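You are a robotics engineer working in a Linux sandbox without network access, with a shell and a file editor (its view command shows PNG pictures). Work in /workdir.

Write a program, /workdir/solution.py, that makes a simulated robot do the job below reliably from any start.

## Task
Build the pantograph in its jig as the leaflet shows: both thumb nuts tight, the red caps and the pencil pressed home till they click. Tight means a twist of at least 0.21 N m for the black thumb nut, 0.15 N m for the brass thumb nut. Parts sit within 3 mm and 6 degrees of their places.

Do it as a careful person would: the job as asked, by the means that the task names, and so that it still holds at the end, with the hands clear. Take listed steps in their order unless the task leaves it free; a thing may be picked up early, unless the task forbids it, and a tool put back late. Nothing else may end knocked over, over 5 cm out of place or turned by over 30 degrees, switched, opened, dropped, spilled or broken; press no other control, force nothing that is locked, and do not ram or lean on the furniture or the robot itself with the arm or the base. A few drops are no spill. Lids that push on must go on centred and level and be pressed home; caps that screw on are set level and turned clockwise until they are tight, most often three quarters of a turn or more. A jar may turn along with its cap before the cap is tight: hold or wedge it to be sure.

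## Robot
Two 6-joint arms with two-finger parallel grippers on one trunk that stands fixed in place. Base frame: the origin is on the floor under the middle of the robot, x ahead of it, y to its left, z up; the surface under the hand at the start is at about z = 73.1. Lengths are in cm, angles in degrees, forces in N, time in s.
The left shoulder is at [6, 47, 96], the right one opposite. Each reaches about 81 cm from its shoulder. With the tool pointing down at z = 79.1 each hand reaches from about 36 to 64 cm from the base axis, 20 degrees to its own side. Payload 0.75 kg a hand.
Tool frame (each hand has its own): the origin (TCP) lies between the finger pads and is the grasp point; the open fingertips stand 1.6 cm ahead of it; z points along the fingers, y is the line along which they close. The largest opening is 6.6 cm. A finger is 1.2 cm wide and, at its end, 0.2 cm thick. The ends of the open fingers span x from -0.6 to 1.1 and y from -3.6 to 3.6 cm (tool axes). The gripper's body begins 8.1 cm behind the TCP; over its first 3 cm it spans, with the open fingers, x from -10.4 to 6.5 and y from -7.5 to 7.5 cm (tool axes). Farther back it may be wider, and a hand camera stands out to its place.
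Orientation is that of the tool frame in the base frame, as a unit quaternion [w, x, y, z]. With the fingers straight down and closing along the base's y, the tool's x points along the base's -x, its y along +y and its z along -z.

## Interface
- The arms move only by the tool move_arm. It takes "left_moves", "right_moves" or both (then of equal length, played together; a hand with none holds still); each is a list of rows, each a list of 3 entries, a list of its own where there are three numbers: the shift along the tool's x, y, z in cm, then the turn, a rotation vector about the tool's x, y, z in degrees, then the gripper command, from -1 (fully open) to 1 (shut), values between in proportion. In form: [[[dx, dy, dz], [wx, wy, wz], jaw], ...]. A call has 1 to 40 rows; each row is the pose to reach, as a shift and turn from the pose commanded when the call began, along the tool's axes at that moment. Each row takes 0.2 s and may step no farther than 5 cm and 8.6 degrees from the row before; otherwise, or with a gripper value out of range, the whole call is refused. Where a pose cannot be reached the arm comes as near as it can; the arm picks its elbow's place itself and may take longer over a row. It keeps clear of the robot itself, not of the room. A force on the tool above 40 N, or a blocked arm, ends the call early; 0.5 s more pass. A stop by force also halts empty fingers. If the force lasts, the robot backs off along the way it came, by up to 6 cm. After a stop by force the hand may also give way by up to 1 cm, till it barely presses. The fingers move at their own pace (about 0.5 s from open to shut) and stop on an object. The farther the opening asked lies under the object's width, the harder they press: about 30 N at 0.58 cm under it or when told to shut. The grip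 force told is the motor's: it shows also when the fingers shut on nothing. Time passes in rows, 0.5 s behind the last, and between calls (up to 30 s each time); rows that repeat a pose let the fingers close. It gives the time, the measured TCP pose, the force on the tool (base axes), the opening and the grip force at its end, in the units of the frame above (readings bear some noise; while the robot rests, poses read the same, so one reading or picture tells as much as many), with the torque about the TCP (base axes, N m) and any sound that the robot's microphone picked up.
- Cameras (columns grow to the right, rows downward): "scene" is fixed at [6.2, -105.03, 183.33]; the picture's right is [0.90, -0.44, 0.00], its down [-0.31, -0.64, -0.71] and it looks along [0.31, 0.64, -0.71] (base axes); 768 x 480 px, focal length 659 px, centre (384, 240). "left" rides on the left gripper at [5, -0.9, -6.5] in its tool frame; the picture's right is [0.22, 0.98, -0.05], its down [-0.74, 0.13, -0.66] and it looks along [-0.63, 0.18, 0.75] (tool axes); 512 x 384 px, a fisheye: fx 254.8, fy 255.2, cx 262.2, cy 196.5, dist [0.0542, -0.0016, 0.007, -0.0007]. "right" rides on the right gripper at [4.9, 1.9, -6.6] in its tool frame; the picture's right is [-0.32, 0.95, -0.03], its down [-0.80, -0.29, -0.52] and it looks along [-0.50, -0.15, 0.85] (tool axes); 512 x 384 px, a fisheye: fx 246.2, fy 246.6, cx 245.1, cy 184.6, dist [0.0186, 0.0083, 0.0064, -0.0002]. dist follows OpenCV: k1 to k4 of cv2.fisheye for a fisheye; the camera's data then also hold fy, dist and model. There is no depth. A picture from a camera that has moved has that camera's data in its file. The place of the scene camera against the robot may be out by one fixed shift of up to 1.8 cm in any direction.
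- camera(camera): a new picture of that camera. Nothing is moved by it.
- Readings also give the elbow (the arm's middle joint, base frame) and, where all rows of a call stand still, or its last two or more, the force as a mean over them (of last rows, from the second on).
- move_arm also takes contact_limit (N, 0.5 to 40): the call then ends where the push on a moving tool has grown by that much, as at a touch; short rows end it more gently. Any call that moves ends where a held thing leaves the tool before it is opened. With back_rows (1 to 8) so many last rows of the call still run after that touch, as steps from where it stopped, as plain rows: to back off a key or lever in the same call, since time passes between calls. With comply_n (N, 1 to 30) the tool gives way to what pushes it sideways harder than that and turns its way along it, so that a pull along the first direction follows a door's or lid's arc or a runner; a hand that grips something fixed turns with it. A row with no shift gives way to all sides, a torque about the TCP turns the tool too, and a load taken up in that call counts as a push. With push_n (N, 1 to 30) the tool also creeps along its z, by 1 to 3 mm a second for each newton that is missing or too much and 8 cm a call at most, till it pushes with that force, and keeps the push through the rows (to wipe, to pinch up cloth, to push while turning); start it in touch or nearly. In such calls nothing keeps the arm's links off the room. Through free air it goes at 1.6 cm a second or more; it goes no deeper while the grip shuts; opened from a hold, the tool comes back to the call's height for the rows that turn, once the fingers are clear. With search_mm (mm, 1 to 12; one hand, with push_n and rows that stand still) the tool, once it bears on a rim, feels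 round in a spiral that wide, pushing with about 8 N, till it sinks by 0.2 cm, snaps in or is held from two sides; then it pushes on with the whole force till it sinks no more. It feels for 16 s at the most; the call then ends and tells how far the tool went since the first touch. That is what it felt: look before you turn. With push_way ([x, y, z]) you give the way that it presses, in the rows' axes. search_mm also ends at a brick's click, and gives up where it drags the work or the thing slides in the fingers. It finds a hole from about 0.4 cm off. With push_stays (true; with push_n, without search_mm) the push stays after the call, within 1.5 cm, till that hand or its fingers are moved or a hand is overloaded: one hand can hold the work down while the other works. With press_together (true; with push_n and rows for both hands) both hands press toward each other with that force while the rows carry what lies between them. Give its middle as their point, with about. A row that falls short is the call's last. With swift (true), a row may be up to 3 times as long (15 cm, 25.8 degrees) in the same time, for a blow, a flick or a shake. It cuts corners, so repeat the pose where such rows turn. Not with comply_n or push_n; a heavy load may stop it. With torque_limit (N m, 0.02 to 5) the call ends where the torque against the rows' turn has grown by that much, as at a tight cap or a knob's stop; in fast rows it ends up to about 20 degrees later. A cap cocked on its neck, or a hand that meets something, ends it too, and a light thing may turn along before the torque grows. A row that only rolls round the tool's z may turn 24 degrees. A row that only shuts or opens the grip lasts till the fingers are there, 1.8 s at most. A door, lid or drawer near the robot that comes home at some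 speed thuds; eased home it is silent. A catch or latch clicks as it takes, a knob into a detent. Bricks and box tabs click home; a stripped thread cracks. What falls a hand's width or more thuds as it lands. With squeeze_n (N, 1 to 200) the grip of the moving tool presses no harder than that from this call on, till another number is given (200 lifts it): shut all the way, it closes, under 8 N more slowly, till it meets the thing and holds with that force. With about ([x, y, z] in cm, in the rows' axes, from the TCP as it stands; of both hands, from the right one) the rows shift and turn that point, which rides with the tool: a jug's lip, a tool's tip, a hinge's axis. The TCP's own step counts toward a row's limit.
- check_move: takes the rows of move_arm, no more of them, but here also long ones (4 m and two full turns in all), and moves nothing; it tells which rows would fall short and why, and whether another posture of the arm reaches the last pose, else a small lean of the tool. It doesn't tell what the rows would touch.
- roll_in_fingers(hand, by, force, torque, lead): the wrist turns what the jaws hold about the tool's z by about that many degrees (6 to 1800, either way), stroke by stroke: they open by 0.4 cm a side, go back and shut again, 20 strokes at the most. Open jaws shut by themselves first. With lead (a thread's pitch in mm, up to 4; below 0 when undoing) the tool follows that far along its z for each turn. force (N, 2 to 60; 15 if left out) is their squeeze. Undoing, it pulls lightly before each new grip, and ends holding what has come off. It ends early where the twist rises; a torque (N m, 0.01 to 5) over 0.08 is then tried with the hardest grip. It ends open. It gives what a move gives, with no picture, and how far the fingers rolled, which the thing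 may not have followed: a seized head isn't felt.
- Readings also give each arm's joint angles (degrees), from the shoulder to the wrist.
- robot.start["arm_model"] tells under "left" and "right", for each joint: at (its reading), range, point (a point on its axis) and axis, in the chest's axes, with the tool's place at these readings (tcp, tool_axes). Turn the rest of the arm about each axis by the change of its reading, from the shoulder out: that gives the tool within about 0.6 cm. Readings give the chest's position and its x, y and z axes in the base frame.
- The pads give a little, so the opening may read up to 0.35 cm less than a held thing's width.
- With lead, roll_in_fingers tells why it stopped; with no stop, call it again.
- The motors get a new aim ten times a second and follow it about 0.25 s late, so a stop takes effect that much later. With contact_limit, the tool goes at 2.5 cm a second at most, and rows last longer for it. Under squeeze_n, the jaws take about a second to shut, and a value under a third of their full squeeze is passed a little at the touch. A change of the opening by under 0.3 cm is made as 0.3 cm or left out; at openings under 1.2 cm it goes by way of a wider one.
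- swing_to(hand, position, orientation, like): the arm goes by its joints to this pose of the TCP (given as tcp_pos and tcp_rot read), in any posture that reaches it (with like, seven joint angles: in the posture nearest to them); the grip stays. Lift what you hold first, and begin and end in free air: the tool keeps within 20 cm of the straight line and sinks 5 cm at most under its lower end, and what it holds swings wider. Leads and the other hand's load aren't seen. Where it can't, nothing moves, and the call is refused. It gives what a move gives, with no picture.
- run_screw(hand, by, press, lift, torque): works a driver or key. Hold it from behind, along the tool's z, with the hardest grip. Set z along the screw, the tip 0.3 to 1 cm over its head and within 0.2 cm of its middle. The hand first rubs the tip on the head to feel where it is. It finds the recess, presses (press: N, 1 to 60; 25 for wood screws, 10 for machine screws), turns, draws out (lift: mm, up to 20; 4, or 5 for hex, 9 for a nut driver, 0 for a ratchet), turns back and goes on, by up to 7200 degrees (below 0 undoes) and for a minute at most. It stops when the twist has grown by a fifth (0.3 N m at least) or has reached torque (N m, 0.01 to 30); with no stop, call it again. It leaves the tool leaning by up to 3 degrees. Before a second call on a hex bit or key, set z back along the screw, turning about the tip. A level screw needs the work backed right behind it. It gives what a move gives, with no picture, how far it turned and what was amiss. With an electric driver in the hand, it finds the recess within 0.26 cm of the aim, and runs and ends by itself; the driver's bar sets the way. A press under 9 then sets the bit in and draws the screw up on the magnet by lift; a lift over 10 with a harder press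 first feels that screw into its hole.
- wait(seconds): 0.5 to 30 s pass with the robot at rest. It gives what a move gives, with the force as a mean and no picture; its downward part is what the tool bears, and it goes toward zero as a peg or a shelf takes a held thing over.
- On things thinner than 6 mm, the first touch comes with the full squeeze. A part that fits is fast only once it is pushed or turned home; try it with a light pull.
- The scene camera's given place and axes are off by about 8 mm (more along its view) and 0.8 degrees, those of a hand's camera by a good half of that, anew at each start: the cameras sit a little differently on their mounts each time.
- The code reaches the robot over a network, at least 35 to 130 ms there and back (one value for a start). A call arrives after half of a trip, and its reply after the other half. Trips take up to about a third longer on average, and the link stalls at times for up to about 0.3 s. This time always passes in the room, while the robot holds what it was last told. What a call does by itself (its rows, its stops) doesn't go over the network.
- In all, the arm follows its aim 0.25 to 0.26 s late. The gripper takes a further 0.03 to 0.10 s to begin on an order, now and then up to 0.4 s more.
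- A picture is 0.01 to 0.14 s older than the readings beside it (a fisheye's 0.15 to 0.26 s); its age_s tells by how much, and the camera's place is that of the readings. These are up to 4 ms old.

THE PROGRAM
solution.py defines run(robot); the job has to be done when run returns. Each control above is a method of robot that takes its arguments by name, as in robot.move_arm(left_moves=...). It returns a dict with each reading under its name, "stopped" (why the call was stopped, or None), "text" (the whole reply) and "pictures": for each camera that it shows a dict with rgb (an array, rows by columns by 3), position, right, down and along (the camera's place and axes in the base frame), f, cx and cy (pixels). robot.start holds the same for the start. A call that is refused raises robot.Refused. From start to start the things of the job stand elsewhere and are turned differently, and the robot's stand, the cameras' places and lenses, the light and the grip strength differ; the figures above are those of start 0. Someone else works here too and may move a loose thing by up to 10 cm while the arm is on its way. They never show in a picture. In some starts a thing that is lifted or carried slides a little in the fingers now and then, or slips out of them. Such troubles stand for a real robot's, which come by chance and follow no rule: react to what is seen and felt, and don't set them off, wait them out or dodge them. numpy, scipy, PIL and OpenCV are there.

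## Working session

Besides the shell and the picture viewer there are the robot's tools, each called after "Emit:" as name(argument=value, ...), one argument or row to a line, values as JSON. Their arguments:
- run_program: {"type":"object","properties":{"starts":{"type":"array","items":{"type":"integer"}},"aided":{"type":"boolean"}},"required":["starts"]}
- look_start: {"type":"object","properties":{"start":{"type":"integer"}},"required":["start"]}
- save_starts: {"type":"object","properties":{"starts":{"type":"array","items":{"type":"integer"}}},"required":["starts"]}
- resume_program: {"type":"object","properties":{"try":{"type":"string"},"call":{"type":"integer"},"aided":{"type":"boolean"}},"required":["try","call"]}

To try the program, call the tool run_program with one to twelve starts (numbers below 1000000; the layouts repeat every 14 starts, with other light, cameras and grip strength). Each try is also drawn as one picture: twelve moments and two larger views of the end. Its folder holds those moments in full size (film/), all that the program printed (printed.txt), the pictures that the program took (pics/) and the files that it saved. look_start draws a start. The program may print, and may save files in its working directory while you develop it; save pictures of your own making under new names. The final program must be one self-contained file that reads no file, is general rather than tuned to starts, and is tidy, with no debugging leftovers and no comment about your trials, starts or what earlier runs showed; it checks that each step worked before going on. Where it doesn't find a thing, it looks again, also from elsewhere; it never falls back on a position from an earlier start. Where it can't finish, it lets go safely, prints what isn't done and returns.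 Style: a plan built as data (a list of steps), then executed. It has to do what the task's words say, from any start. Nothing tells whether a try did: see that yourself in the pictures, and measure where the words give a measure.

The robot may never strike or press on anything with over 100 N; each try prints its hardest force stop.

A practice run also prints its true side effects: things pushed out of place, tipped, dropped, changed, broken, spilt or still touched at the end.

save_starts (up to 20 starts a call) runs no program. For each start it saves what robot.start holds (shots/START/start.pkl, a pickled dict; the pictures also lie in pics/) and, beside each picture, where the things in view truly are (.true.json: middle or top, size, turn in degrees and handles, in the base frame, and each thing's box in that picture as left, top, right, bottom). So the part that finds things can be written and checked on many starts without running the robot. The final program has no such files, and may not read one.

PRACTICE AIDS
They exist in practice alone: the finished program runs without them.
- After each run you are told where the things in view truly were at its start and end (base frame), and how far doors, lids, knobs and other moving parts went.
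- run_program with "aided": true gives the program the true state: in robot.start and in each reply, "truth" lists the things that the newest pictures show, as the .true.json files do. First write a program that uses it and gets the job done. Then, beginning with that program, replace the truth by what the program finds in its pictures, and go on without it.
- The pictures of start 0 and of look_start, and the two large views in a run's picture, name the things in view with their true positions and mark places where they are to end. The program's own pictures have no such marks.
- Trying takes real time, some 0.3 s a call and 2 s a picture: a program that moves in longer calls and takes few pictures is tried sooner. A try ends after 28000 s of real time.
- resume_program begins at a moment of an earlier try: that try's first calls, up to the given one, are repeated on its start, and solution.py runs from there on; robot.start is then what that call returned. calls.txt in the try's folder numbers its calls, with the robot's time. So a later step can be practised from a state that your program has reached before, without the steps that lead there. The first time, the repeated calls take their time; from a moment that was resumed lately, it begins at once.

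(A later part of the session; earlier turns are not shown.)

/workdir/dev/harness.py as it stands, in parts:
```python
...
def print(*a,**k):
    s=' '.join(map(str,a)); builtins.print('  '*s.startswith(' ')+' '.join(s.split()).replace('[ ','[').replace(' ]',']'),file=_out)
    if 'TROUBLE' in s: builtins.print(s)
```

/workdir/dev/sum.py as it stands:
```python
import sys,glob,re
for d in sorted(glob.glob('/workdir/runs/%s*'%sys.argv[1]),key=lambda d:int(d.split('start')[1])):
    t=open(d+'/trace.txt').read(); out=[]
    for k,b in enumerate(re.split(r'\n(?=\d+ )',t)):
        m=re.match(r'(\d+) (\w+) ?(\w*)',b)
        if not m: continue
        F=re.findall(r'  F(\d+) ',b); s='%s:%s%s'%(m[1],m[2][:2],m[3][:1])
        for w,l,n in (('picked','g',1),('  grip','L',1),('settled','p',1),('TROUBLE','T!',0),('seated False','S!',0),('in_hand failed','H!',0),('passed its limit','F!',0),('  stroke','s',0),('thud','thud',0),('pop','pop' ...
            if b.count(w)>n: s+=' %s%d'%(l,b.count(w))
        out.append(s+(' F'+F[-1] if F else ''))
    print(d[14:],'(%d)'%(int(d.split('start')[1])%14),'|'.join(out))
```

Emit:
run_program(
  starts=[14,15,19,23,26,27],
)

```text
start 14: the program ran to its end; ended at 519 s after 209 calls; force stops 0; side effects: the hand isn't clear of pg pin2; picture: runs/034_start14/film.png
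truly, at the start (base frame, cm): anchor block middle [55.3, -42.8, 75.3], turned 87.0 degrees; tracer pin middle [47.1, -54.4, 75.6], turned -104.0 degrees; pivot pin middle [37.7, -37.4, 75.6], turned 173.0 degrees; pivot pin middle [39.0, -45.3, 75.6], turned -62.0 degrees; pivot pin middle [35.4, -49.3, 75.6], turned -35.0 degrees; anchor bar middle [60.8, 34.8, 74.9], turned -32.0 degrees; pencil bar middle [59.5, 30.5, 75.7], turned 147.0 degrees; short bar middle [51.1, 27.9, 74.9], turned 152.0 degrees; short bar middle [49.9, 23.8, 74.9], turned 147.0 degrees; black thumb nut middle [53.8, -49.4, 74.6], turned 120.0 degrees; brass thumb nut middle [47.5, -46.0, 74.6], turned 23.0 degrees; pivot cap middle [45.5, -39.5, 74.5], turned -75.0 degrees; pivot cap middle [43.8, -47.6, 74.5], turned -125.0 degrees; pivot cap middle [41.0, -54.3, 74.5], turned -140.0 degrees; green pencil middle [53.9, -56.1, 78.8], turned 166.0 degrees; parts board middle [46.6, -47.7, 75.8], turned -104.0 degrees
truly, at the end (base frame, cm): anchor block middle [44.4, 7.1, 75.6], turned 93.0 degrees; tracer pin middle [45.4, -11.4, 75.9], turned -87.0 degrees; pivot pin middle [37.7, -37.4, 75.6], turned 173.0 degrees; pivot pin middle [67.5, -10.4, 76.0], turned 60.0 degrees; pivot pin middle [56.0, -1.6, 76.0], turned 11.0 degrees; anchor bar middle [60.8, 34.8, 74.9], turned -32.0 degrees; pencil bar middle [59.5, 30.5, 75.7], turned 147.0 degrees; short bar middle [51.1, 27.9, 74.9], turned 152.0 degrees; short bar middle [49.9, 23.8, 74.9], turned 147.0 degrees; black thumb nut middle [53.8, -49.4, 74.6], turned 120.0 degrees; brass thumb nut middle [47.5, -46.0, 74.6], turned 23.0 degrees; pivot cap middle [45.5, -39.5, 74.5], turned -75.0 degrees; pivot cap middle [43.8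, -47.6, 74.5], turned -125.0 degrees; pivot cap middle [41.0, -54.3, 74.5], turned -140.0 degrees; green pencil middle [53.8, -56.2, 78.8], turned 166.0 degrees; parts board middle [58.6, 27.9, 73.9], turned -109.0 degrees
   TROUBLE ['anchor'] the anchor block slipped from the fingers
CRASH Failed('no pivot pin is to be seen') [('carry_out', 1827)]

start 15: the program ran to its end; ended at 1245 s after 706 calls; force stops 1, the hardest at 57 N; side effects: none; picture: runs/034_start15/film.png
truly, at the start (base frame, cm): anchor block middle [46.1, -28.7, 74.2], turned 151.0 degrees; tracer pin middle [48.4, -41.8, 74.5], turned 29.0 degrees; pivot pin middle [34.2, -36.0, 74.6], turned 84.0 degrees; pivot pin middle [35.1, -41.1, 74.6], turned 103.0 degrees; pivot pin middle [37.5, -46.1, 74.6], turned -9.0 degrees; anchor bar middle [64.6, 43.0, 73.7], turned 163.0 degrees; pencil bar middle [63.4, 38.4, 74.5], turned 163.0 degrees; short bar middle [55.2, 36.4, 73.7], turned -10.0 degrees; short bar middle [53.9, 31.3, 73.7], turned 159.0 degrees; black thumb nut middle [50.0, -35.9, 73.5], turned -115.0 degrees; brass thumb nut middle [45.3, -38.4, 73.5], turned -116.0 degrees; pivot cap middle [35.2, -32.9, 73.4], turned 64.0 degrees; pivot cap middle [40.7, -40.7, 73.4], turned 116.0 degrees; pivot cap middle [44.3, -45.0, 73.4], turned -172.0 degrees; green pencil middle [54.3, -38.2, 77.6], turned -149.0 degrees; parts board middle [43.3, -37.4, 74.7], turned -59.0 degrees
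truly, at the end (base frame, cm): anchor block middle [46.4, 16.6, 74.5], turned -92.0 degrees; tracer pin middle [33.3, 1.2, 73.5], turned 105.0 degrees; pivot pin middle [67.8, -2.6, 74.9], turned 178.0 degrees; pivot pin middle [47.9, 1.6, 74.9], turned 26.0 degrees; pivot pin middle [46.5, -4.3, 75.3], turned -7.0 degrees; anchor bar middle [47.9, 1.6, 74.8], turned -6.0 degrees; pencil bar middle [46.7, -3.6, 76.4], turned 173.0 degrees; short bar middle [40.6, 2.0, 74.8], turned -180.0 degrees; short bar middle [39.9, -1.5, 74.5], turned 156.0 degrees; black thumb nut middle [49.9, -35.9, 73.5], turned -115.0 degrees; brass thumb nut middle [33.6, 2.9, 75.2], turned -54.0 degrees; pivot cap middle [66.1, -6.7, 73.9], turned 166.0 degrees; pivot cap middle [47.8, 2.5, 76.3], turned 25.0 degrees; pivot cap middle [46.6, -3.5, 76.7], turned -173.0 degrees; green pencil middle [54.3, -38.2, 77.6], turned -149.0 degrees; pencil leg middle [43.2, -108.1, 74.1], turned to 0.0 degrees (shut 0.0, open 60.0)
truly, parts that move: pencil leg turns from 0 (shut) to 60 (open) degrees: 0 at the start, 0 to 0 on the way, 0 at the end
   TROUBLE ['apex'] the red cap does not sit as it should
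   TROUBLE ['tracer'] the brass thumb nut does not go in
   TROUBLE ['tracer'] the brass thumb nut is not where it was
   TROUBLE ['tracer'] the right arm was stopped on its way
CRASH TypeError("'NoneType' object is not subscriptable") [('carry_out', 1831), ('attempt', 1810)]

start 19: the program ran to its end; ended at 366 s after 150 calls; force stops 0; side effects: the hand isn't clear of pg tracer; picture: runs/034_start19/film.png
truly, at the start (base frame, cm): anchor block middle [63.4, -32.1, 74.6], turned 23.0 degrees; tracer pin middle [57.6, -41.7, 74.9], turned 0.0 degrees; pivot pin middle [46.9, -28.0, 74.9], turned -27.0 degrees; pivot pin middle [48.9, -34.7, 74.9], turned 133.0 degrees; pivot pin middle [48.4, -40.5, 74.9], turned -147.0 degrees; anchor bar middle [46.7, 41.0, 74.2], turned 21.0 degrees; pencil bar middle [46.4, 36.6, 74.9], turned -160.0 degrees; short bar middle [42.2, 28.9, 74.2], turned -160.0 degrees; short bar middle [43.3, 23.6, 74.2], turned -149.0 degrees; black thumb nut middle [63.5, -38.7, 73.9], turned -85.0 degrees; brass thumb nut middle [56.6, -38.3, 73.9], turned 110.0 degrees; pivot cap middle [51.4, -27.9, 73.8], turned 17.0 degrees; pivot cap middle [52.8, -33.6, 73.8], turned -42.0 degrees; pivot cap middle [52.9, -42.0, 73.8], turned 163.0 degrees; green pencil middle [64.2, -42.1, 77.8], turned 177.0 degrees; parts board middle [56.0, -35.6, 75.0], turned -93.0 degrees
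truly, at the end (base frame, cm): anchor block middle [45.3, 16.3, 74.9], turned 93.0 degrees; tracer pin middle [46.1, -1.2, 75.2], turned 3.0 degrees; pivot pin middle [46.8, -27.9, 74.9], turned -27.0 degrees; pivot pin middle [48.8, -34.7, 74.9], turned 133.0 degrees; pivot pin middle [48.3, -40.5, 74.9], turned -147.0 degrees; anchor bar middle [46.7, 41.0, 74.2], turned 21.0 degrees; pencil bar middle [46.4, 36.6, 74.9], turned -160.0 degrees; short bar middle [42.2, 28.9, 74.2], turned -160.0 degrees; short bar middle [43.3, 23.6, 74.2], turned -149.0 degrees; black thumb nut middle [63.5, -38.7, 73.9], turned -85.0 degrees; brass thumb nut middle [56.6, -38.2, 73.9], turned 110.0 degrees; pivot cap middle [51.3, -27.9, 73.8], turned 17.0 degrees; pivot cap middle [52.7, -33.6, 73.8], turned -42.0 degrees; pivot cap middle [52.8, -42.0, 73.8], turned 163.0 degrees; green pencil middle [64.1, -42.1, 77.8], turned 177.0 degrees; parts board middle [49.1, 33.5, 73.2], turned -76.0 degrees
   TROUBLE ['anchor'] the anchor block does not sit as it should
   TROUBLE ['anchor'] the anchor block slipped from the fingers
   TROUBLE ['apex'] no grasp takes the pivot pin to its place
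   TROUBLE ['apex'] no grasp takes the pivot pin to its place
   TROUBLE ['apex'] no grasp takes the pivot pin to its place
   TROUBLE ['apex'] no grasp takes the pivot pin to its place
   TROUBLE ['apex'] no grasp takes the pivot pin to its place
CRASH Failed(Failed('no grasp takes the pivot pin to its place')) [('carry_out', 1837)]

start 23: the program ran to its end; ended at 807 s after 399 calls; force stops 0; side effects: none; picture: runs/034_start23/film.png
truly, at the start (base frame, cm): anchor block middle [46.3, -32.0, 74.1], turned 160.0 degrees; tracer pin middle [36.3, -39.4, 74.4], turned -125.0 degrees; pivot pin middle [35.4, -23.0, 74.4], turned 37.0 degrees; pivot pin middle [31.0, -30.4, 74.4], turned -125.0 degrees; pivot pin middle [27.6, -33.5, 74.4], turned -100.0 degrees; anchor bar middle [49.7, 36.3, 74.0], turned 164.0 degrees; pencil bar middle [49.8, 30.6, 74.6], turned 163.0 degrees; short bar middle [41.2, 28.6, 74.0], turned -10.0 degrees; short bar middle [41.2, 23.9, 74.0], turned 161.0 degrees; black thumb nut middle [42.4, -38.1, 73.5], turned -73.0 degrees; brass thumb nut middle [40.2, -32.9, 73.5], turned -109.0 degrees; pivot cap middle [38.5, -26.0, 73.4], turned 167.0 degrees; pivot cap middle [34.3, -31.9, 73.4], turned -137.0 degrees; pivot cap middle [30.9, -36.6, 73.4], turned -78.0 degrees; green pencil middle [41.2, -42.9, 77.1], turned 145.0 degrees; parts board middle [38.0, -33.8, 74.5], turned -125.0 degrees
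truly, at the end (base frame, cm): anchor block middle [44.1, 8.6, 74.4], turned -85.0 degrees; tracer pin middle [45.6, -7.3, 74.7], turned -85.0 degrees; pivot pin middle [64.6, -5.6, 74.7], turned -55.0 degrees; pivot pin middle [54.4, 1.5, 74.7], turned -166.0 degrees; pivot pin middle [55.8, -14.5, 74.7], turned -65.0 degrees; anchor bar middle [54.4, 1.6, 74.6], turned -35.0 degrees; pencil bar middle [55.9, -14.5, 75.8], turned -135.0 degrees; short bar middle [50.0, -2.9, 75.2], turned -134.0 degrees; short bar middle [50.7, -10.9, 74.6], turned -35.0 degrees; black thumb nut middle [42.4, -38.1, 73.5], turned -73.0 degrees; brass thumb nut middle [40.1, -32.9, 73.5], turned -110.0 degrees; pivot cap middle [64.6, -5.6, 76.1], turned -86.0 degrees; pivot cap middle [54.4, 1.5, 76.1], turned -31.0 degrees; pivot cap middle [30.8, -36.6, 73.4], turned -78.0 degrees; green pencil middle [41.1, -42.9, 77.1], turned 145.0 degrees; leaflet middle [79.1, -3.7, 85.6], turned -88.0 degrees
   TROUBLE ['left'] the red cap does not sit as it should
   TROUBLE ['left'] the red cap does not sit as it should
   TROUBLE ['left'] the red cap does not sit as it should
   TROUBLE ['left'] the red cap does not sit as it should
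   TROUBLE ['left'] the red cap does not sit as it should
CRASH Failed('the red cap does not sit as it should') [('carry_out', 1837)]

start 26: the program ran to its end; ended at 899 s after 429 calls; force stops 0; side effects: none; picture: runs/034_start26/film.png
truly, at the start (base frame, cm): anchor block middle [65.8, -32.2, 75.4], turned 66.0 degrees; tracer pin middle [60.3, -45.6, 75.7], turned 85.0 degrees; pivot pin middle [49.3, -32.9, 75.7], turned -114.0 degrees; pivot pin middle [50.6, -40.4, 75.7], turned -156.0 degrees; pivot pin middle [47.4, -42.7, 75.7], turned 139.0 degrees; anchor bar middle [45.3, 41.6, 74.9], turned 8.0 degrees; pencil bar middle [46.3, 37.3, 75.7], turned -170.0 degrees; short bar middle [39.0, 30.2, 74.9], turned -163.0 degrees; short bar middle [39.4, 25.1, 74.9], turned 27.0 degrees; black thumb nut middle [64.7, -41.3, 74.6], turned 76.0 degrees; brass thumb nut middle [59.3, -37.4, 74.6], turned 119.0 degrees; pivot cap middle [55.3, -35.1, 74.6], turned -74.0 degrees; pivot cap middle [56.1, -39.0, 74.6], turned -39.0 degrees; pivot cap middle [53.9, -43.4, 74.6], turned 49.0 degrees; green pencil middle [68.7, -46.5, 78.8], turned 33.0 degrees; parts board middle [58.8, -39.0, 75.9], turned -95.0 degrees
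truly, at the end (base frame, cm): anchor block middle [42.1, 12.6, 75.7], turned 96.0 degrees; tracer pin middle [44.0, -6.0, 76.0], turned -174.0 degrees; pivot pin middle [66.1, -3.6, 76.0], turned 147.0 degrees; pivot pin middle [54.0, 4.4, 76.0], turned -115.0 degrees; pivot pin middle [56.0, -14.1, 76.0], turned 164.0 degrees; anchor bar middle [54.1, 4.4, 76.0], turned -34.0 degrees; pencil bar middle [56.0, -14.1, 77.4], turned -134.0 degrees; short bar middle [49.0, -0.8, 76.6], turned 46.0 degrees; short bar middle [50.1, -10.1, 76.0], turned 146.0 degrees; black thumb nut middle [64.7, -41.3, 74.6], turned 76.0 degrees; pivot cap middle [66.1, -3.6, 77.8], turned 56.0 degrees; green pencil middle [68.7, -46.5, 78.8], turned 33.0 degrees; leaflet middle [79.8, 1.7, 87.0], turned -82.0 degrees; parts board middle [46.1, 34.0, 73.9], turned -84.0 degrees; parts board middle [58.8, -39.0, 75.9], turned -95.0 degrees
   TROUBLE ['apex', 'pencil'] the pencil bar slipped from the fingers
   TROUBLE ['apex'] the red cap is not where it was
   TROUBLE ['apex'] the red cap does not sit as it should
   TROUBLE ['apex'] the red cap does not sit as it should
   TROUBLE ['apex'] the red cap does not sit as it should
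   TROUBLE ['apex'] the red cap does not sit as it should
CRASH Failed('the red cap does not sit as it should') [('carry_out', 1837)]

start 27: the program ran to its end; ended at 1652 s after 759 calls; force stops 0; side effects: none; picture: runs/034_start27/film.png
truly, at the start (base frame, cm): anchor block middle [63.1, -37.7, 74.9], turned -148.0 degrees; tracer pin middle [58.4, -48.5, 75.1], turned -92.0 degrees; pivot pin middle [48.9, -38.3, 75.2], turned 164.0 degrees; pivot pin middle [45.8, -41.1, 75.2], turned -68.0 degrees; pivot pin middle [46.9, -46.2, 75.2], turned 179.0 degrees; anchor bar middle [51.2, 38.3, 74.3], turned 178.0 degrees; pencil bar middle [50.7, 32.5, 75.0], turned 176.0 degrees; short bar middle [44.7, 28.6, 74.3], turned 171.0 degrees; short bar middle [45.0, 23.2, 74.3], turned -19.0 degrees; black thumb nut middle [65.2, -44.7, 74.1], turned 96.0 degrees; brass thumb nut middle [56.4, -42.1, 74.1], turned -13.0 degrees; pivot cap middle [51.6, -36.3, 74.1], turned 85.0 degrees; pivot cap middle [51.3, -39.8, 74.1], turned -7.0 degrees; pivot cap middle [51.0, -45.5, 74.1], turned 120.0 degrees; green pencil middle [65.1, -48.8, 78.2], turned 178.0 degrees; parts board middle [56.5, -42.3, 75.3], turned -92.0 degrees
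truly, at the end (base frame, cm): anchor block middle [46.2, 12.8, 75.2], turned -95.0 degrees; tracer pin middle [44.9, -5.2, 75.5], turned -8.0 degrees; anchor bar middle [56.3, 3.1, 75.4], turned -44.0 degrees; pencil bar middle [54.9, -15.0, 76.8], turned -144.0 degrees; short bar middle [50.5, -1.0, 76.0], turned 36.0 degrees; short bar middle [49.9, -10.0, 75.4], turned 136.0 degrees; black thumb nut middle [46.2, 12.8, 76.5], turned -136.0 degrees; brass thumb nut middle [44.9, -5.2, 77.1], turned 102.0 degrees; pivot cap middle [66.3, -6.7, 77.1], turned -133.0 degrees; pivot cap middle [56.2, 3.1, 77.1], turned -47.0 degrees; pivot cap middle [54.9, -14.9, 77.1], turned 140.0 degrees; green pencil middle [43.6, -23.2, 78.1], turned -145.0 degrees; parts board middle [56.5, -42.3, 75.3], turned -92.0 degrees; parts board middle [51.4, 30.8, 73.4], turned -91.0 degrees
   TROUBLE ['left'] the red cap does not sit as it should
   TROUBLE ['left'] the red cap does not sit as it should
   TROUBLE ['left'] the red cap does not sit as it should
   TROUBLE ['right'] the red cap is not where it was
DONE
```

```bash
cd /workdir && python3 dev/sum.py 034
```

```text
034_start14 (0) 100:anb g2 T!1 slip1|142:trp|163:pip|184:pip|209:pip
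034_start15 (1) 75:anb g2|112:trp|135:pip|158:pip|186:pip|207:anb g2|244:shb|266:shb g2|299:peb g2|336:rec L4 p14 T!1 F6|474:rec F15|513:rec p3 F27|562:brt L5 p16 T!3 F!1 pop1
034_start19 (5) 78:anb g3 T!2 slip1|126:trp|150:pip T!5
034_start23 (9) 75:anb|97:trp|116:pip|138:pip|163:pip|185:anb|210:shb g2|247:shb g2|279:peb g2|315:rec F3|344:rec L2 p5 T!5 F18
034_start26 (12) 75:anb|97:trp|117:pip|137:pip|157:pip|178:anb|196:shb|220:shb g2|258:peb g3 T!1 slip1|316:rec T!5 F39
034_start27 (13) 75:anb|96:trp|118:pip|138:pip|159:pip|183:anb|203:shb g2|240:shb g2 p2|279:peb g2|316:rec L2 p5 F9|369:rec T!3 F30|469:rec p2 T!1 F12|519:brt s7|617:blt s7|707:pe g2 F15|757:en
```

```bash
cd /workdir && cat > dev/tr.sh <<'E'
#!/bin/bash
# tr.sh run firstcall [maxlines]
awk -v n=$2 '/^[0-9]+ /{on=($1==n)} on' /workdir/runs/$1*/trace.txt | sed 's/^ *//; s/\b0\././g; s/-\. /0 /g; s/\. / /g; s/\.\]/]/g' | cut -c1-140 | head -${3:-60}
E
chmod +x dev/tr.sh; dev/tr.sh 034_start27 369; echo; dev/tr.sh 034_start23 344 | grep -v settled | tail -36
```

```text
369 red cap ['left']
picked right w 1.52/1.64 m .75 lean 40 [-.01 .06 .91] [.02 .13 1]
grip [ .04 .07 -.32 .37 .06] m .85 [45.5 63.8 41.4 -2.7 38.1 1.4] 0
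settled [-.05 .02 .22] [-.1 2.4 .2] [8  -2]
pecked [.04 -.03 -.07] [-.3 1.7 .2] [14 1 -2]
pecked [.03 .09 -.32] [.1 1.3 .2] [13  -1]
down [-.03 .04 -.81] [-.1 .9 .3] [14 1 -2]
seated True .72 89 [-.09 -.02 .06 -.39 2.79 .91]
F3 [0 .05 .03] [-6 6 7]
F6 [-.03 .1 .02] [-4 4 11]
F9 [-.11 .21 -.03] [-3 3 15]
F12 [-.18 .25 -.02] [-5 5 15]
F15 [-.18 .24 -.01] [-4 5 17]
F18 [-.18 .28 -.03] [-8 7 20]
F21 [-.18 .28 -.04] [-8 8 23]
F24 [-.19 .3 -.04] [-9 9 25]
F27 [-.21 .3 -.05] [-8 8 28]
F30 [-.23 .32 -.06] [-10 10 30]
seated True .79 89 [-.04 .01 .19 1.28 1.85 -1.01]
TROUBLE ['left'] the red cap does not sit as it should
F3 [-.12 .09 .07] [-4 4 7]
F6 [-.16 .13 .05] [-6 6 9]
F9 [-.15 .13 .02] [-3 3 13]
F12 [-.17 .16 -.01] [-5 4 15]
F15 [-.15 .2 -.02] [-9 8 18]
F18 [-.16 .25 -.03] [-9 8 20]
F21 [-.18 .26 -.04] [-2 2 23]
F24 [-.21 .3 -.04] [-7 6 25]
F27 [-.21 .3 -.05] [-12 11 28]
F30 [-.21 .3 -.06] [-11 11 31]
seated True .78 70 [-.06 .03 .19 1.15 1.82 -.1]
TROUBLE ['left'] the red cap does not sit as it should
F3 [.08 .01 .05] [2 -2 8]
F6 [.04 .04 .01] [8 -6 10]
F9 [-.03 .12 -.04] [4 -3 14]
F12 [-.12 .13 -.04] [4 -4 16]
F15 [-.13 .21 -.04] [-1 1 21]
F18 [-.23 .24 -.02] [-3 3 22]
F21 [-.3 .29 ] [-8 6 22]
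F24 [-.31 .3 -.01] [-8 8 24]
F27 [-.32 .32 -.02] [-8 8 26]
F30 [-.31 .31 -.03] [-10 10 30]
F33 [-.27 .32 -.1] [-11 11 33]
seated True .79 88 [.02 -.04 .18 1.32 2.12 -.11]
TROUBLE ['left'] the red cap does not sit as it should
F3 [.08 -.16 .07] [10 -9 10]
F6 [.04 .01 -.01] [8 -8 10]
F9 [-.09 .12 -.02] [11 -9 13]
F12 [-.15 .16 -.03] [9 -8 16]
F15 [-.22 .22 -.02] [3 -2 21]
F18 [-.33 .32 .01] [-5 4 19]
F21 [-.36 .33 -] [-6 7 22]
F24 [-.33 .3 -.02] [-10 10 25]
F27 [-.31 .31 -.04] [-11 10 28]
[464] move_arm: None ['heard: snap']
F30 [-.21 .24 -.1] [2 -2 29]
seated True .75 71 [-.06 .06 .04 .96 1.6 -1]

344 red cap ['left']
picked right w 1.37/1.46 m .82 lean 29 [.04 -.17 .86] [.02 -.09 .87]
grip [.01 .01 -.06 -.43 1.92 .3] m .83 [45.3 63.7 40.3 .1 48.1 .1] 0
pecked [.02 .03 -] [0 2.6 -.1] [14 0 -1]
pecked [.22 .04 -.07] [0 1.6 -] [18 1 2]
pecked [.09 -.01 .02] [0 2.1 .1] [13 1 -1]
pecked [.37 .01 .04] [.2 .9 -.1] [17 1 3]
pecked [.17 -.11 -.04] [-.2 1.3 -.1] [18 0 1]
pecked [.34 -.1 .04] [-.2 .6 -] [16  2]
pecked [.14 -.1 .14] [-.1 1.4 -.1] [10 1 -1]
pecked [.35 -.07 .03] [-.1 .4 -] [18  2]
grip [-.03 -.02 -.05 .03 .47 .17] m .85 [45.4 62 44.6 -.4 43.7 .1] 0
pecked [.06 -.01 .09] [ 1.1 ] [11 1 -1]
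pecked [.08 -.01 -.41] [0 .4 .1] [13  -1]
down [.11  -.53] [ .1 .1] [13 1 -1]
seated True .76 89 [-.03 .02 .06 -1.17 2.35 -3.47]
F3 [.03  .02] [-1 2 9]
F6 [-.13 .13 -] [-8 7 9]
F9 [-.17 .16 .01] [-8 7 13]
F12 [-.17 .14 -] [6 -4 15]
F15 [-.22 .17 -.01] [3 -3 18]
[394] move_arm: None ['heard: snap']
F18 [-.21 .14 -.09] [-5 4 18]
seated True .69 81 [.02 -.03 .05 -8.42 -9.21 -.85]
TROUBLE ['left'] the red cap does not sit as it should
TROUBLE ['left'] the red cap does not sit as it should
TROUBLE ['left'] the red cap does not sit as it should
TROUBLE ['left'] the red cap does not sit as it should
TROUBLE ['left'] the red cap does not sit as it should
cpu 37 calls 399
```

```bash
cd /workdir && cat > dev/pecks.py <<'E'
import sys,glob,re,numpy as np
R={}
for pat in sys.argv[1:]:
  for d in glob.glob('/workdir/runs/%s*'%pat):
    for b in re.split(r'\n(?=\d+ )',open(d+'/trace.txt').read()):
        m=re.match(r'(\d+) (\w+ ?\w*)',b)
        if not m: continue
        for p in b.split('TROUBLE')[0].split('settled')[1:]:
            v=[np.array(x.split(),float) for x in re.findall(r'(?:^|pecked) \[(.*?)\]',p)]
            if len(v)>1: R.setdefault(m[2].split()[-1],[]).append((d[-7:],v))
for k,L in R.items():
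    print(k,len(L))
    for ok in (1,0):
        A=np.array([np.r_[v[0],v[1],v[-1]] for _,v in L if (v[-1][2]<-.2)==ok])
        if len(A): print('  ok' if ok else '  no',len(A),A.mean(0).round(2),A.std(0).round(2))
E
python3 dev/pecks.py 034; dev/tr.sh 034_start15 336 100 | grep -v -e settled | cut -c1-75 | awk '!/pecked/ || (++n%2==0)'; echo; dev/tr.sh 034_start26 316 100 | grep -v -E "^F(6|9|15|18|24|27|33|36)" | head -28
```

```text
bar 16
  ok 16 [-0.04  0.01  0.29 -0.03 -0.01 -0.1  -0.02  0.01 -0.47] [0.04 0.05 0.11 0.07 0.05 0.17 0.09 0.05 0.16]
cap 30
  ok 7 [-0.02 -0.03  0.35  0.01 -0.03 -0.07 -0.03 -0.02 -0.51] [0.05 0.03 0.07 0.05 0.03 0.11 0.07 0.07 0.17]
  no 23 [-0.05 -0.01  0.29  0.04 -0.02  0.01  0.19 -0.06 -0.03] [0.08 0.08 0.16 0.08 0.09 0.11 0.13 0.09 0.07]
thumb 18
  ok 2 [-0.05  0.04  0.32 -0.02  0.03 -0.08  0.07  0.02 -0.25] [0.02 0.02 0.03 0.08 0.   0.18 0.02 0.01 0.02]
  no 16 [-0.02 -0.03  0.34  0.02 -0.03  0.03  0.1  -0.04 -0.05] [0.06 0.03 0.1  0.09 0.03 0.17 0.07 0.03 0.14]
pencil 1
  ok 1 [-0.01  0.05  0.42 -0.08  0.04 -0.18  0.01  0.03 -0.48] [0. 0. 0. 0. 0. 0. 0. 0. 0.]
336 red cap ['apex']
picked right w 1.59/1.68 m .79 lean 54 [.07 -.18 1.1] [.05 -.16 1.06]
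grip [.11 .07 -.08 -.24 .66 .78] m .82 [35.4 69.2 35.7 -2.6 23 1.7] 0
pecked [.13 -.06 -.07] [.1 -1 .1] [18 2 -1]
pecked [.15 .06 -.07] [.1 -2 .1] [15 3 -2]
pecked [.2 -.28 -.13] [.2 -3.7 -] [16 4 -2]
pecked [-.29 -.08 .19] [.1 -7.5 .8] [9  -3]
grip [-.01 -.09 -.05 .72 -.02 -.37] m .82 [35.6 69.3 36.3 -4.6 21.8 2.8] 0
pecked [.18 -.08 -.05] [0 -.6 -.2] [16 1 ]
pecked [.18 -.14 -.06] [-.3 -2.2 -.2] [16 3 -1]
pecked [.16 -.04 -.04] [0 -2.9 .4] [15 0 -1]
pecked [.11 -.22 -.09] [-.1 -3.4 ] [18  -2]
grip [-.05 .06 .06 -.42 -.41 .4] m .84 [35.3 69 39.7 -1.7 18.2 .9] -2.5
pecked [.23 0 -.02] [.1 .1 .1] [16 3 -1]
pecked [.21 -.12 -.06] [0 -.6 .1] [15 5 -2]
pecked [.09 .01 .02] [.5 -2.4 .4] [10 4 -2]
pecked [-.02 -.19 -.04] [.4 -4.2 .8] [4 2 -2]
grip [.06 0 -.06 .11 .18 -.43] m .84 [35.6 69.3 36.2 -3.3 22.4 1.7] 0
pecked [.24 .04 -.04] [-.1 -.6 .5] [15 2 -2]
pecked [-.08 -.14 -.66] [ .1 -] [15 2 -3]
down [-.05 .03 -.85] [.2 -.7 .4] [14 1 -3]
seated True .75 87 [-.01 .06 .03 -.78 1.66 .35]
F3 [.23 .04 .1] [13 11 8]
F6 [.04 .02 .08] [11 10 11]
F9 [-.42 .23 -.05] [8 7 15]
F12 [-.59 .19 -.04] [5 5 16]
F15 [-1.12 -.23 -1.54] [-8 -5 14]
seated True .71 86 [.06 -.01 .2 -.29 1.51 .56]
TROUBLE ['apex'] the red cap does not sit as it should
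F3 [.11 .02 .09] [10 6 9]
[470] move_arm: None ['heard: snap']
F6 [-.17 .1 -.03] [-8 -6 14]
seated True .76 86 [.05 -.02 .05 .36 2.55 4.52]

316 red cap ['apex']
TROUBLE ['apex'] the red cap is not where it was
picked right w 1.62/1.70 m .82 lean 50 [-.04 -.43 .56] [-.05 -.47 .59]
grip [.05 -.02 .01 -.02 .99 -.05] m .84 [36.1 67.9 36.6 -.7 29.5 .4] 0
settled [0 .07 .45] [.2 3.6 .1] [8 1 -2]
pecked [-.03 -.1 -.1] [ 2.9 -.3] [13 -1 -1]
pecked [-.02 .1 -.48] [.1 2.1 .2] [13 0 -2]
down [-.03 -.05 -.89] [0 1.3 -.2] [14 1 -2]
seated True .82 92 [-.02 -.02 .02 -.05 2.01 -1.21]
F3 [-.06 -.08 .11] [-8 -6 8]
F12 [-.18 -.21 .02] [-6 -5 17]
F21 [-.25 -.2 -.05] [-14 -10 26]
F30 [-.41 -.36 .02] [-10 -8 26]
F39 [-.49 -.42 .04] [-8 -6 18]
seated True .83 89 [-.09  .17 .52 2.2 -4.5]
TROUBLE ['apex'] the red cap does not sit as it should
F3 [.01 .09 .09] [5 4 8]
F12 [-.31 -.18 -.03] [-5 -4 17]
F21 [-.32 -.17 -.06] [-13 -9 27]
F30 [-.44 -.29 -.01] [-10 -7 26]
F39 [-.54 -.33 .04] [-9 -5 21]
seated True .82 90 [-.05 .01 .17 .58 2.03 -2.78]
TROUBLE ['apex'] the red cap does not sit as it should
F3 [-.07  .1] [-2 -4 9]
F12 [-.31 -.11 -.04] [-4 -3 16]
F21 [-.31 -.17 -.05] [-8 -5 27]
F30 [-.4 -.31 -.03] [-6 -4 26]
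F39 [-.57 -.38 .03] [-9 -5 20]
```

```bash
cd /workdir; wc -l src/*; ls dev; ls runs | tail -20
```

```text
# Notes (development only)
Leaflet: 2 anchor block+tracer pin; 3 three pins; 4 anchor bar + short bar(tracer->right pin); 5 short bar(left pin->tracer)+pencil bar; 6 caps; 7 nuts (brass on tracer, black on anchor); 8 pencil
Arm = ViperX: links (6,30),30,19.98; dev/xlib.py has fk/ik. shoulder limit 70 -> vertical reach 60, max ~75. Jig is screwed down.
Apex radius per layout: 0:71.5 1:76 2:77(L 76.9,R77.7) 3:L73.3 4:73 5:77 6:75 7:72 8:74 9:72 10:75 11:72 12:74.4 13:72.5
Overhead posture is BLOCKED (arm near body at q1<-93.5): not usable. Far apex ideas: tilted pin insertion, fingertip grips, press via held nut.
   23 src/00_head.py
  132 src/10_geometry.py
  261 src/20_solids.py
  264 src/30_vision.py
  224 src/40_arm.py
  134 src/50_rig.py
  323 src/60_cell.py
  100 src/70_planner.py
  105 src/80_handling.py
  109 src/85_fasten.py
  164 src/90_plan.py
 1839 total
col1.py
core.py
crops.py
data.py
dims.json
ed.py
fing1.py
fit1.pkl
fit1.py
fit2.pkl
fit2.py
fit3.pkl
fit3.py
fit3b.py
from.sh
harness.py
jigpos.py
kin1.pkl
kin1.py
kin2.pkl
kin2.py
kin3.py
kp.py
lag.py
logs.py
mk.sh
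models.py
mont.py
palm1.py
palm2.py
pecks.py
plot.py
rack1.py
shape.py
show.py
sn.py
sum.py
t1.py
t2.py
t3.py
t4.py
t5.py
t6.py
t7.py
tr.sh
util.py
vis.py
x10.py
x11.py
x12.py
x13.py
x14.py
x15.py
x16.py
x2.py
x3.py
x4.py
x5.py
x6.py
x7.py
x8.py
x9.py
xlib.py
ylib.py
025_start0
025_start1
025_start11
025_start13
025_start6
025_start9
026_start13
027_start13
028_start13
029_start13
030_start13
031_start13
032_start13
033_start13
034_start14
034_start15
034_start19
034_start23
034_start26
034_start27
```

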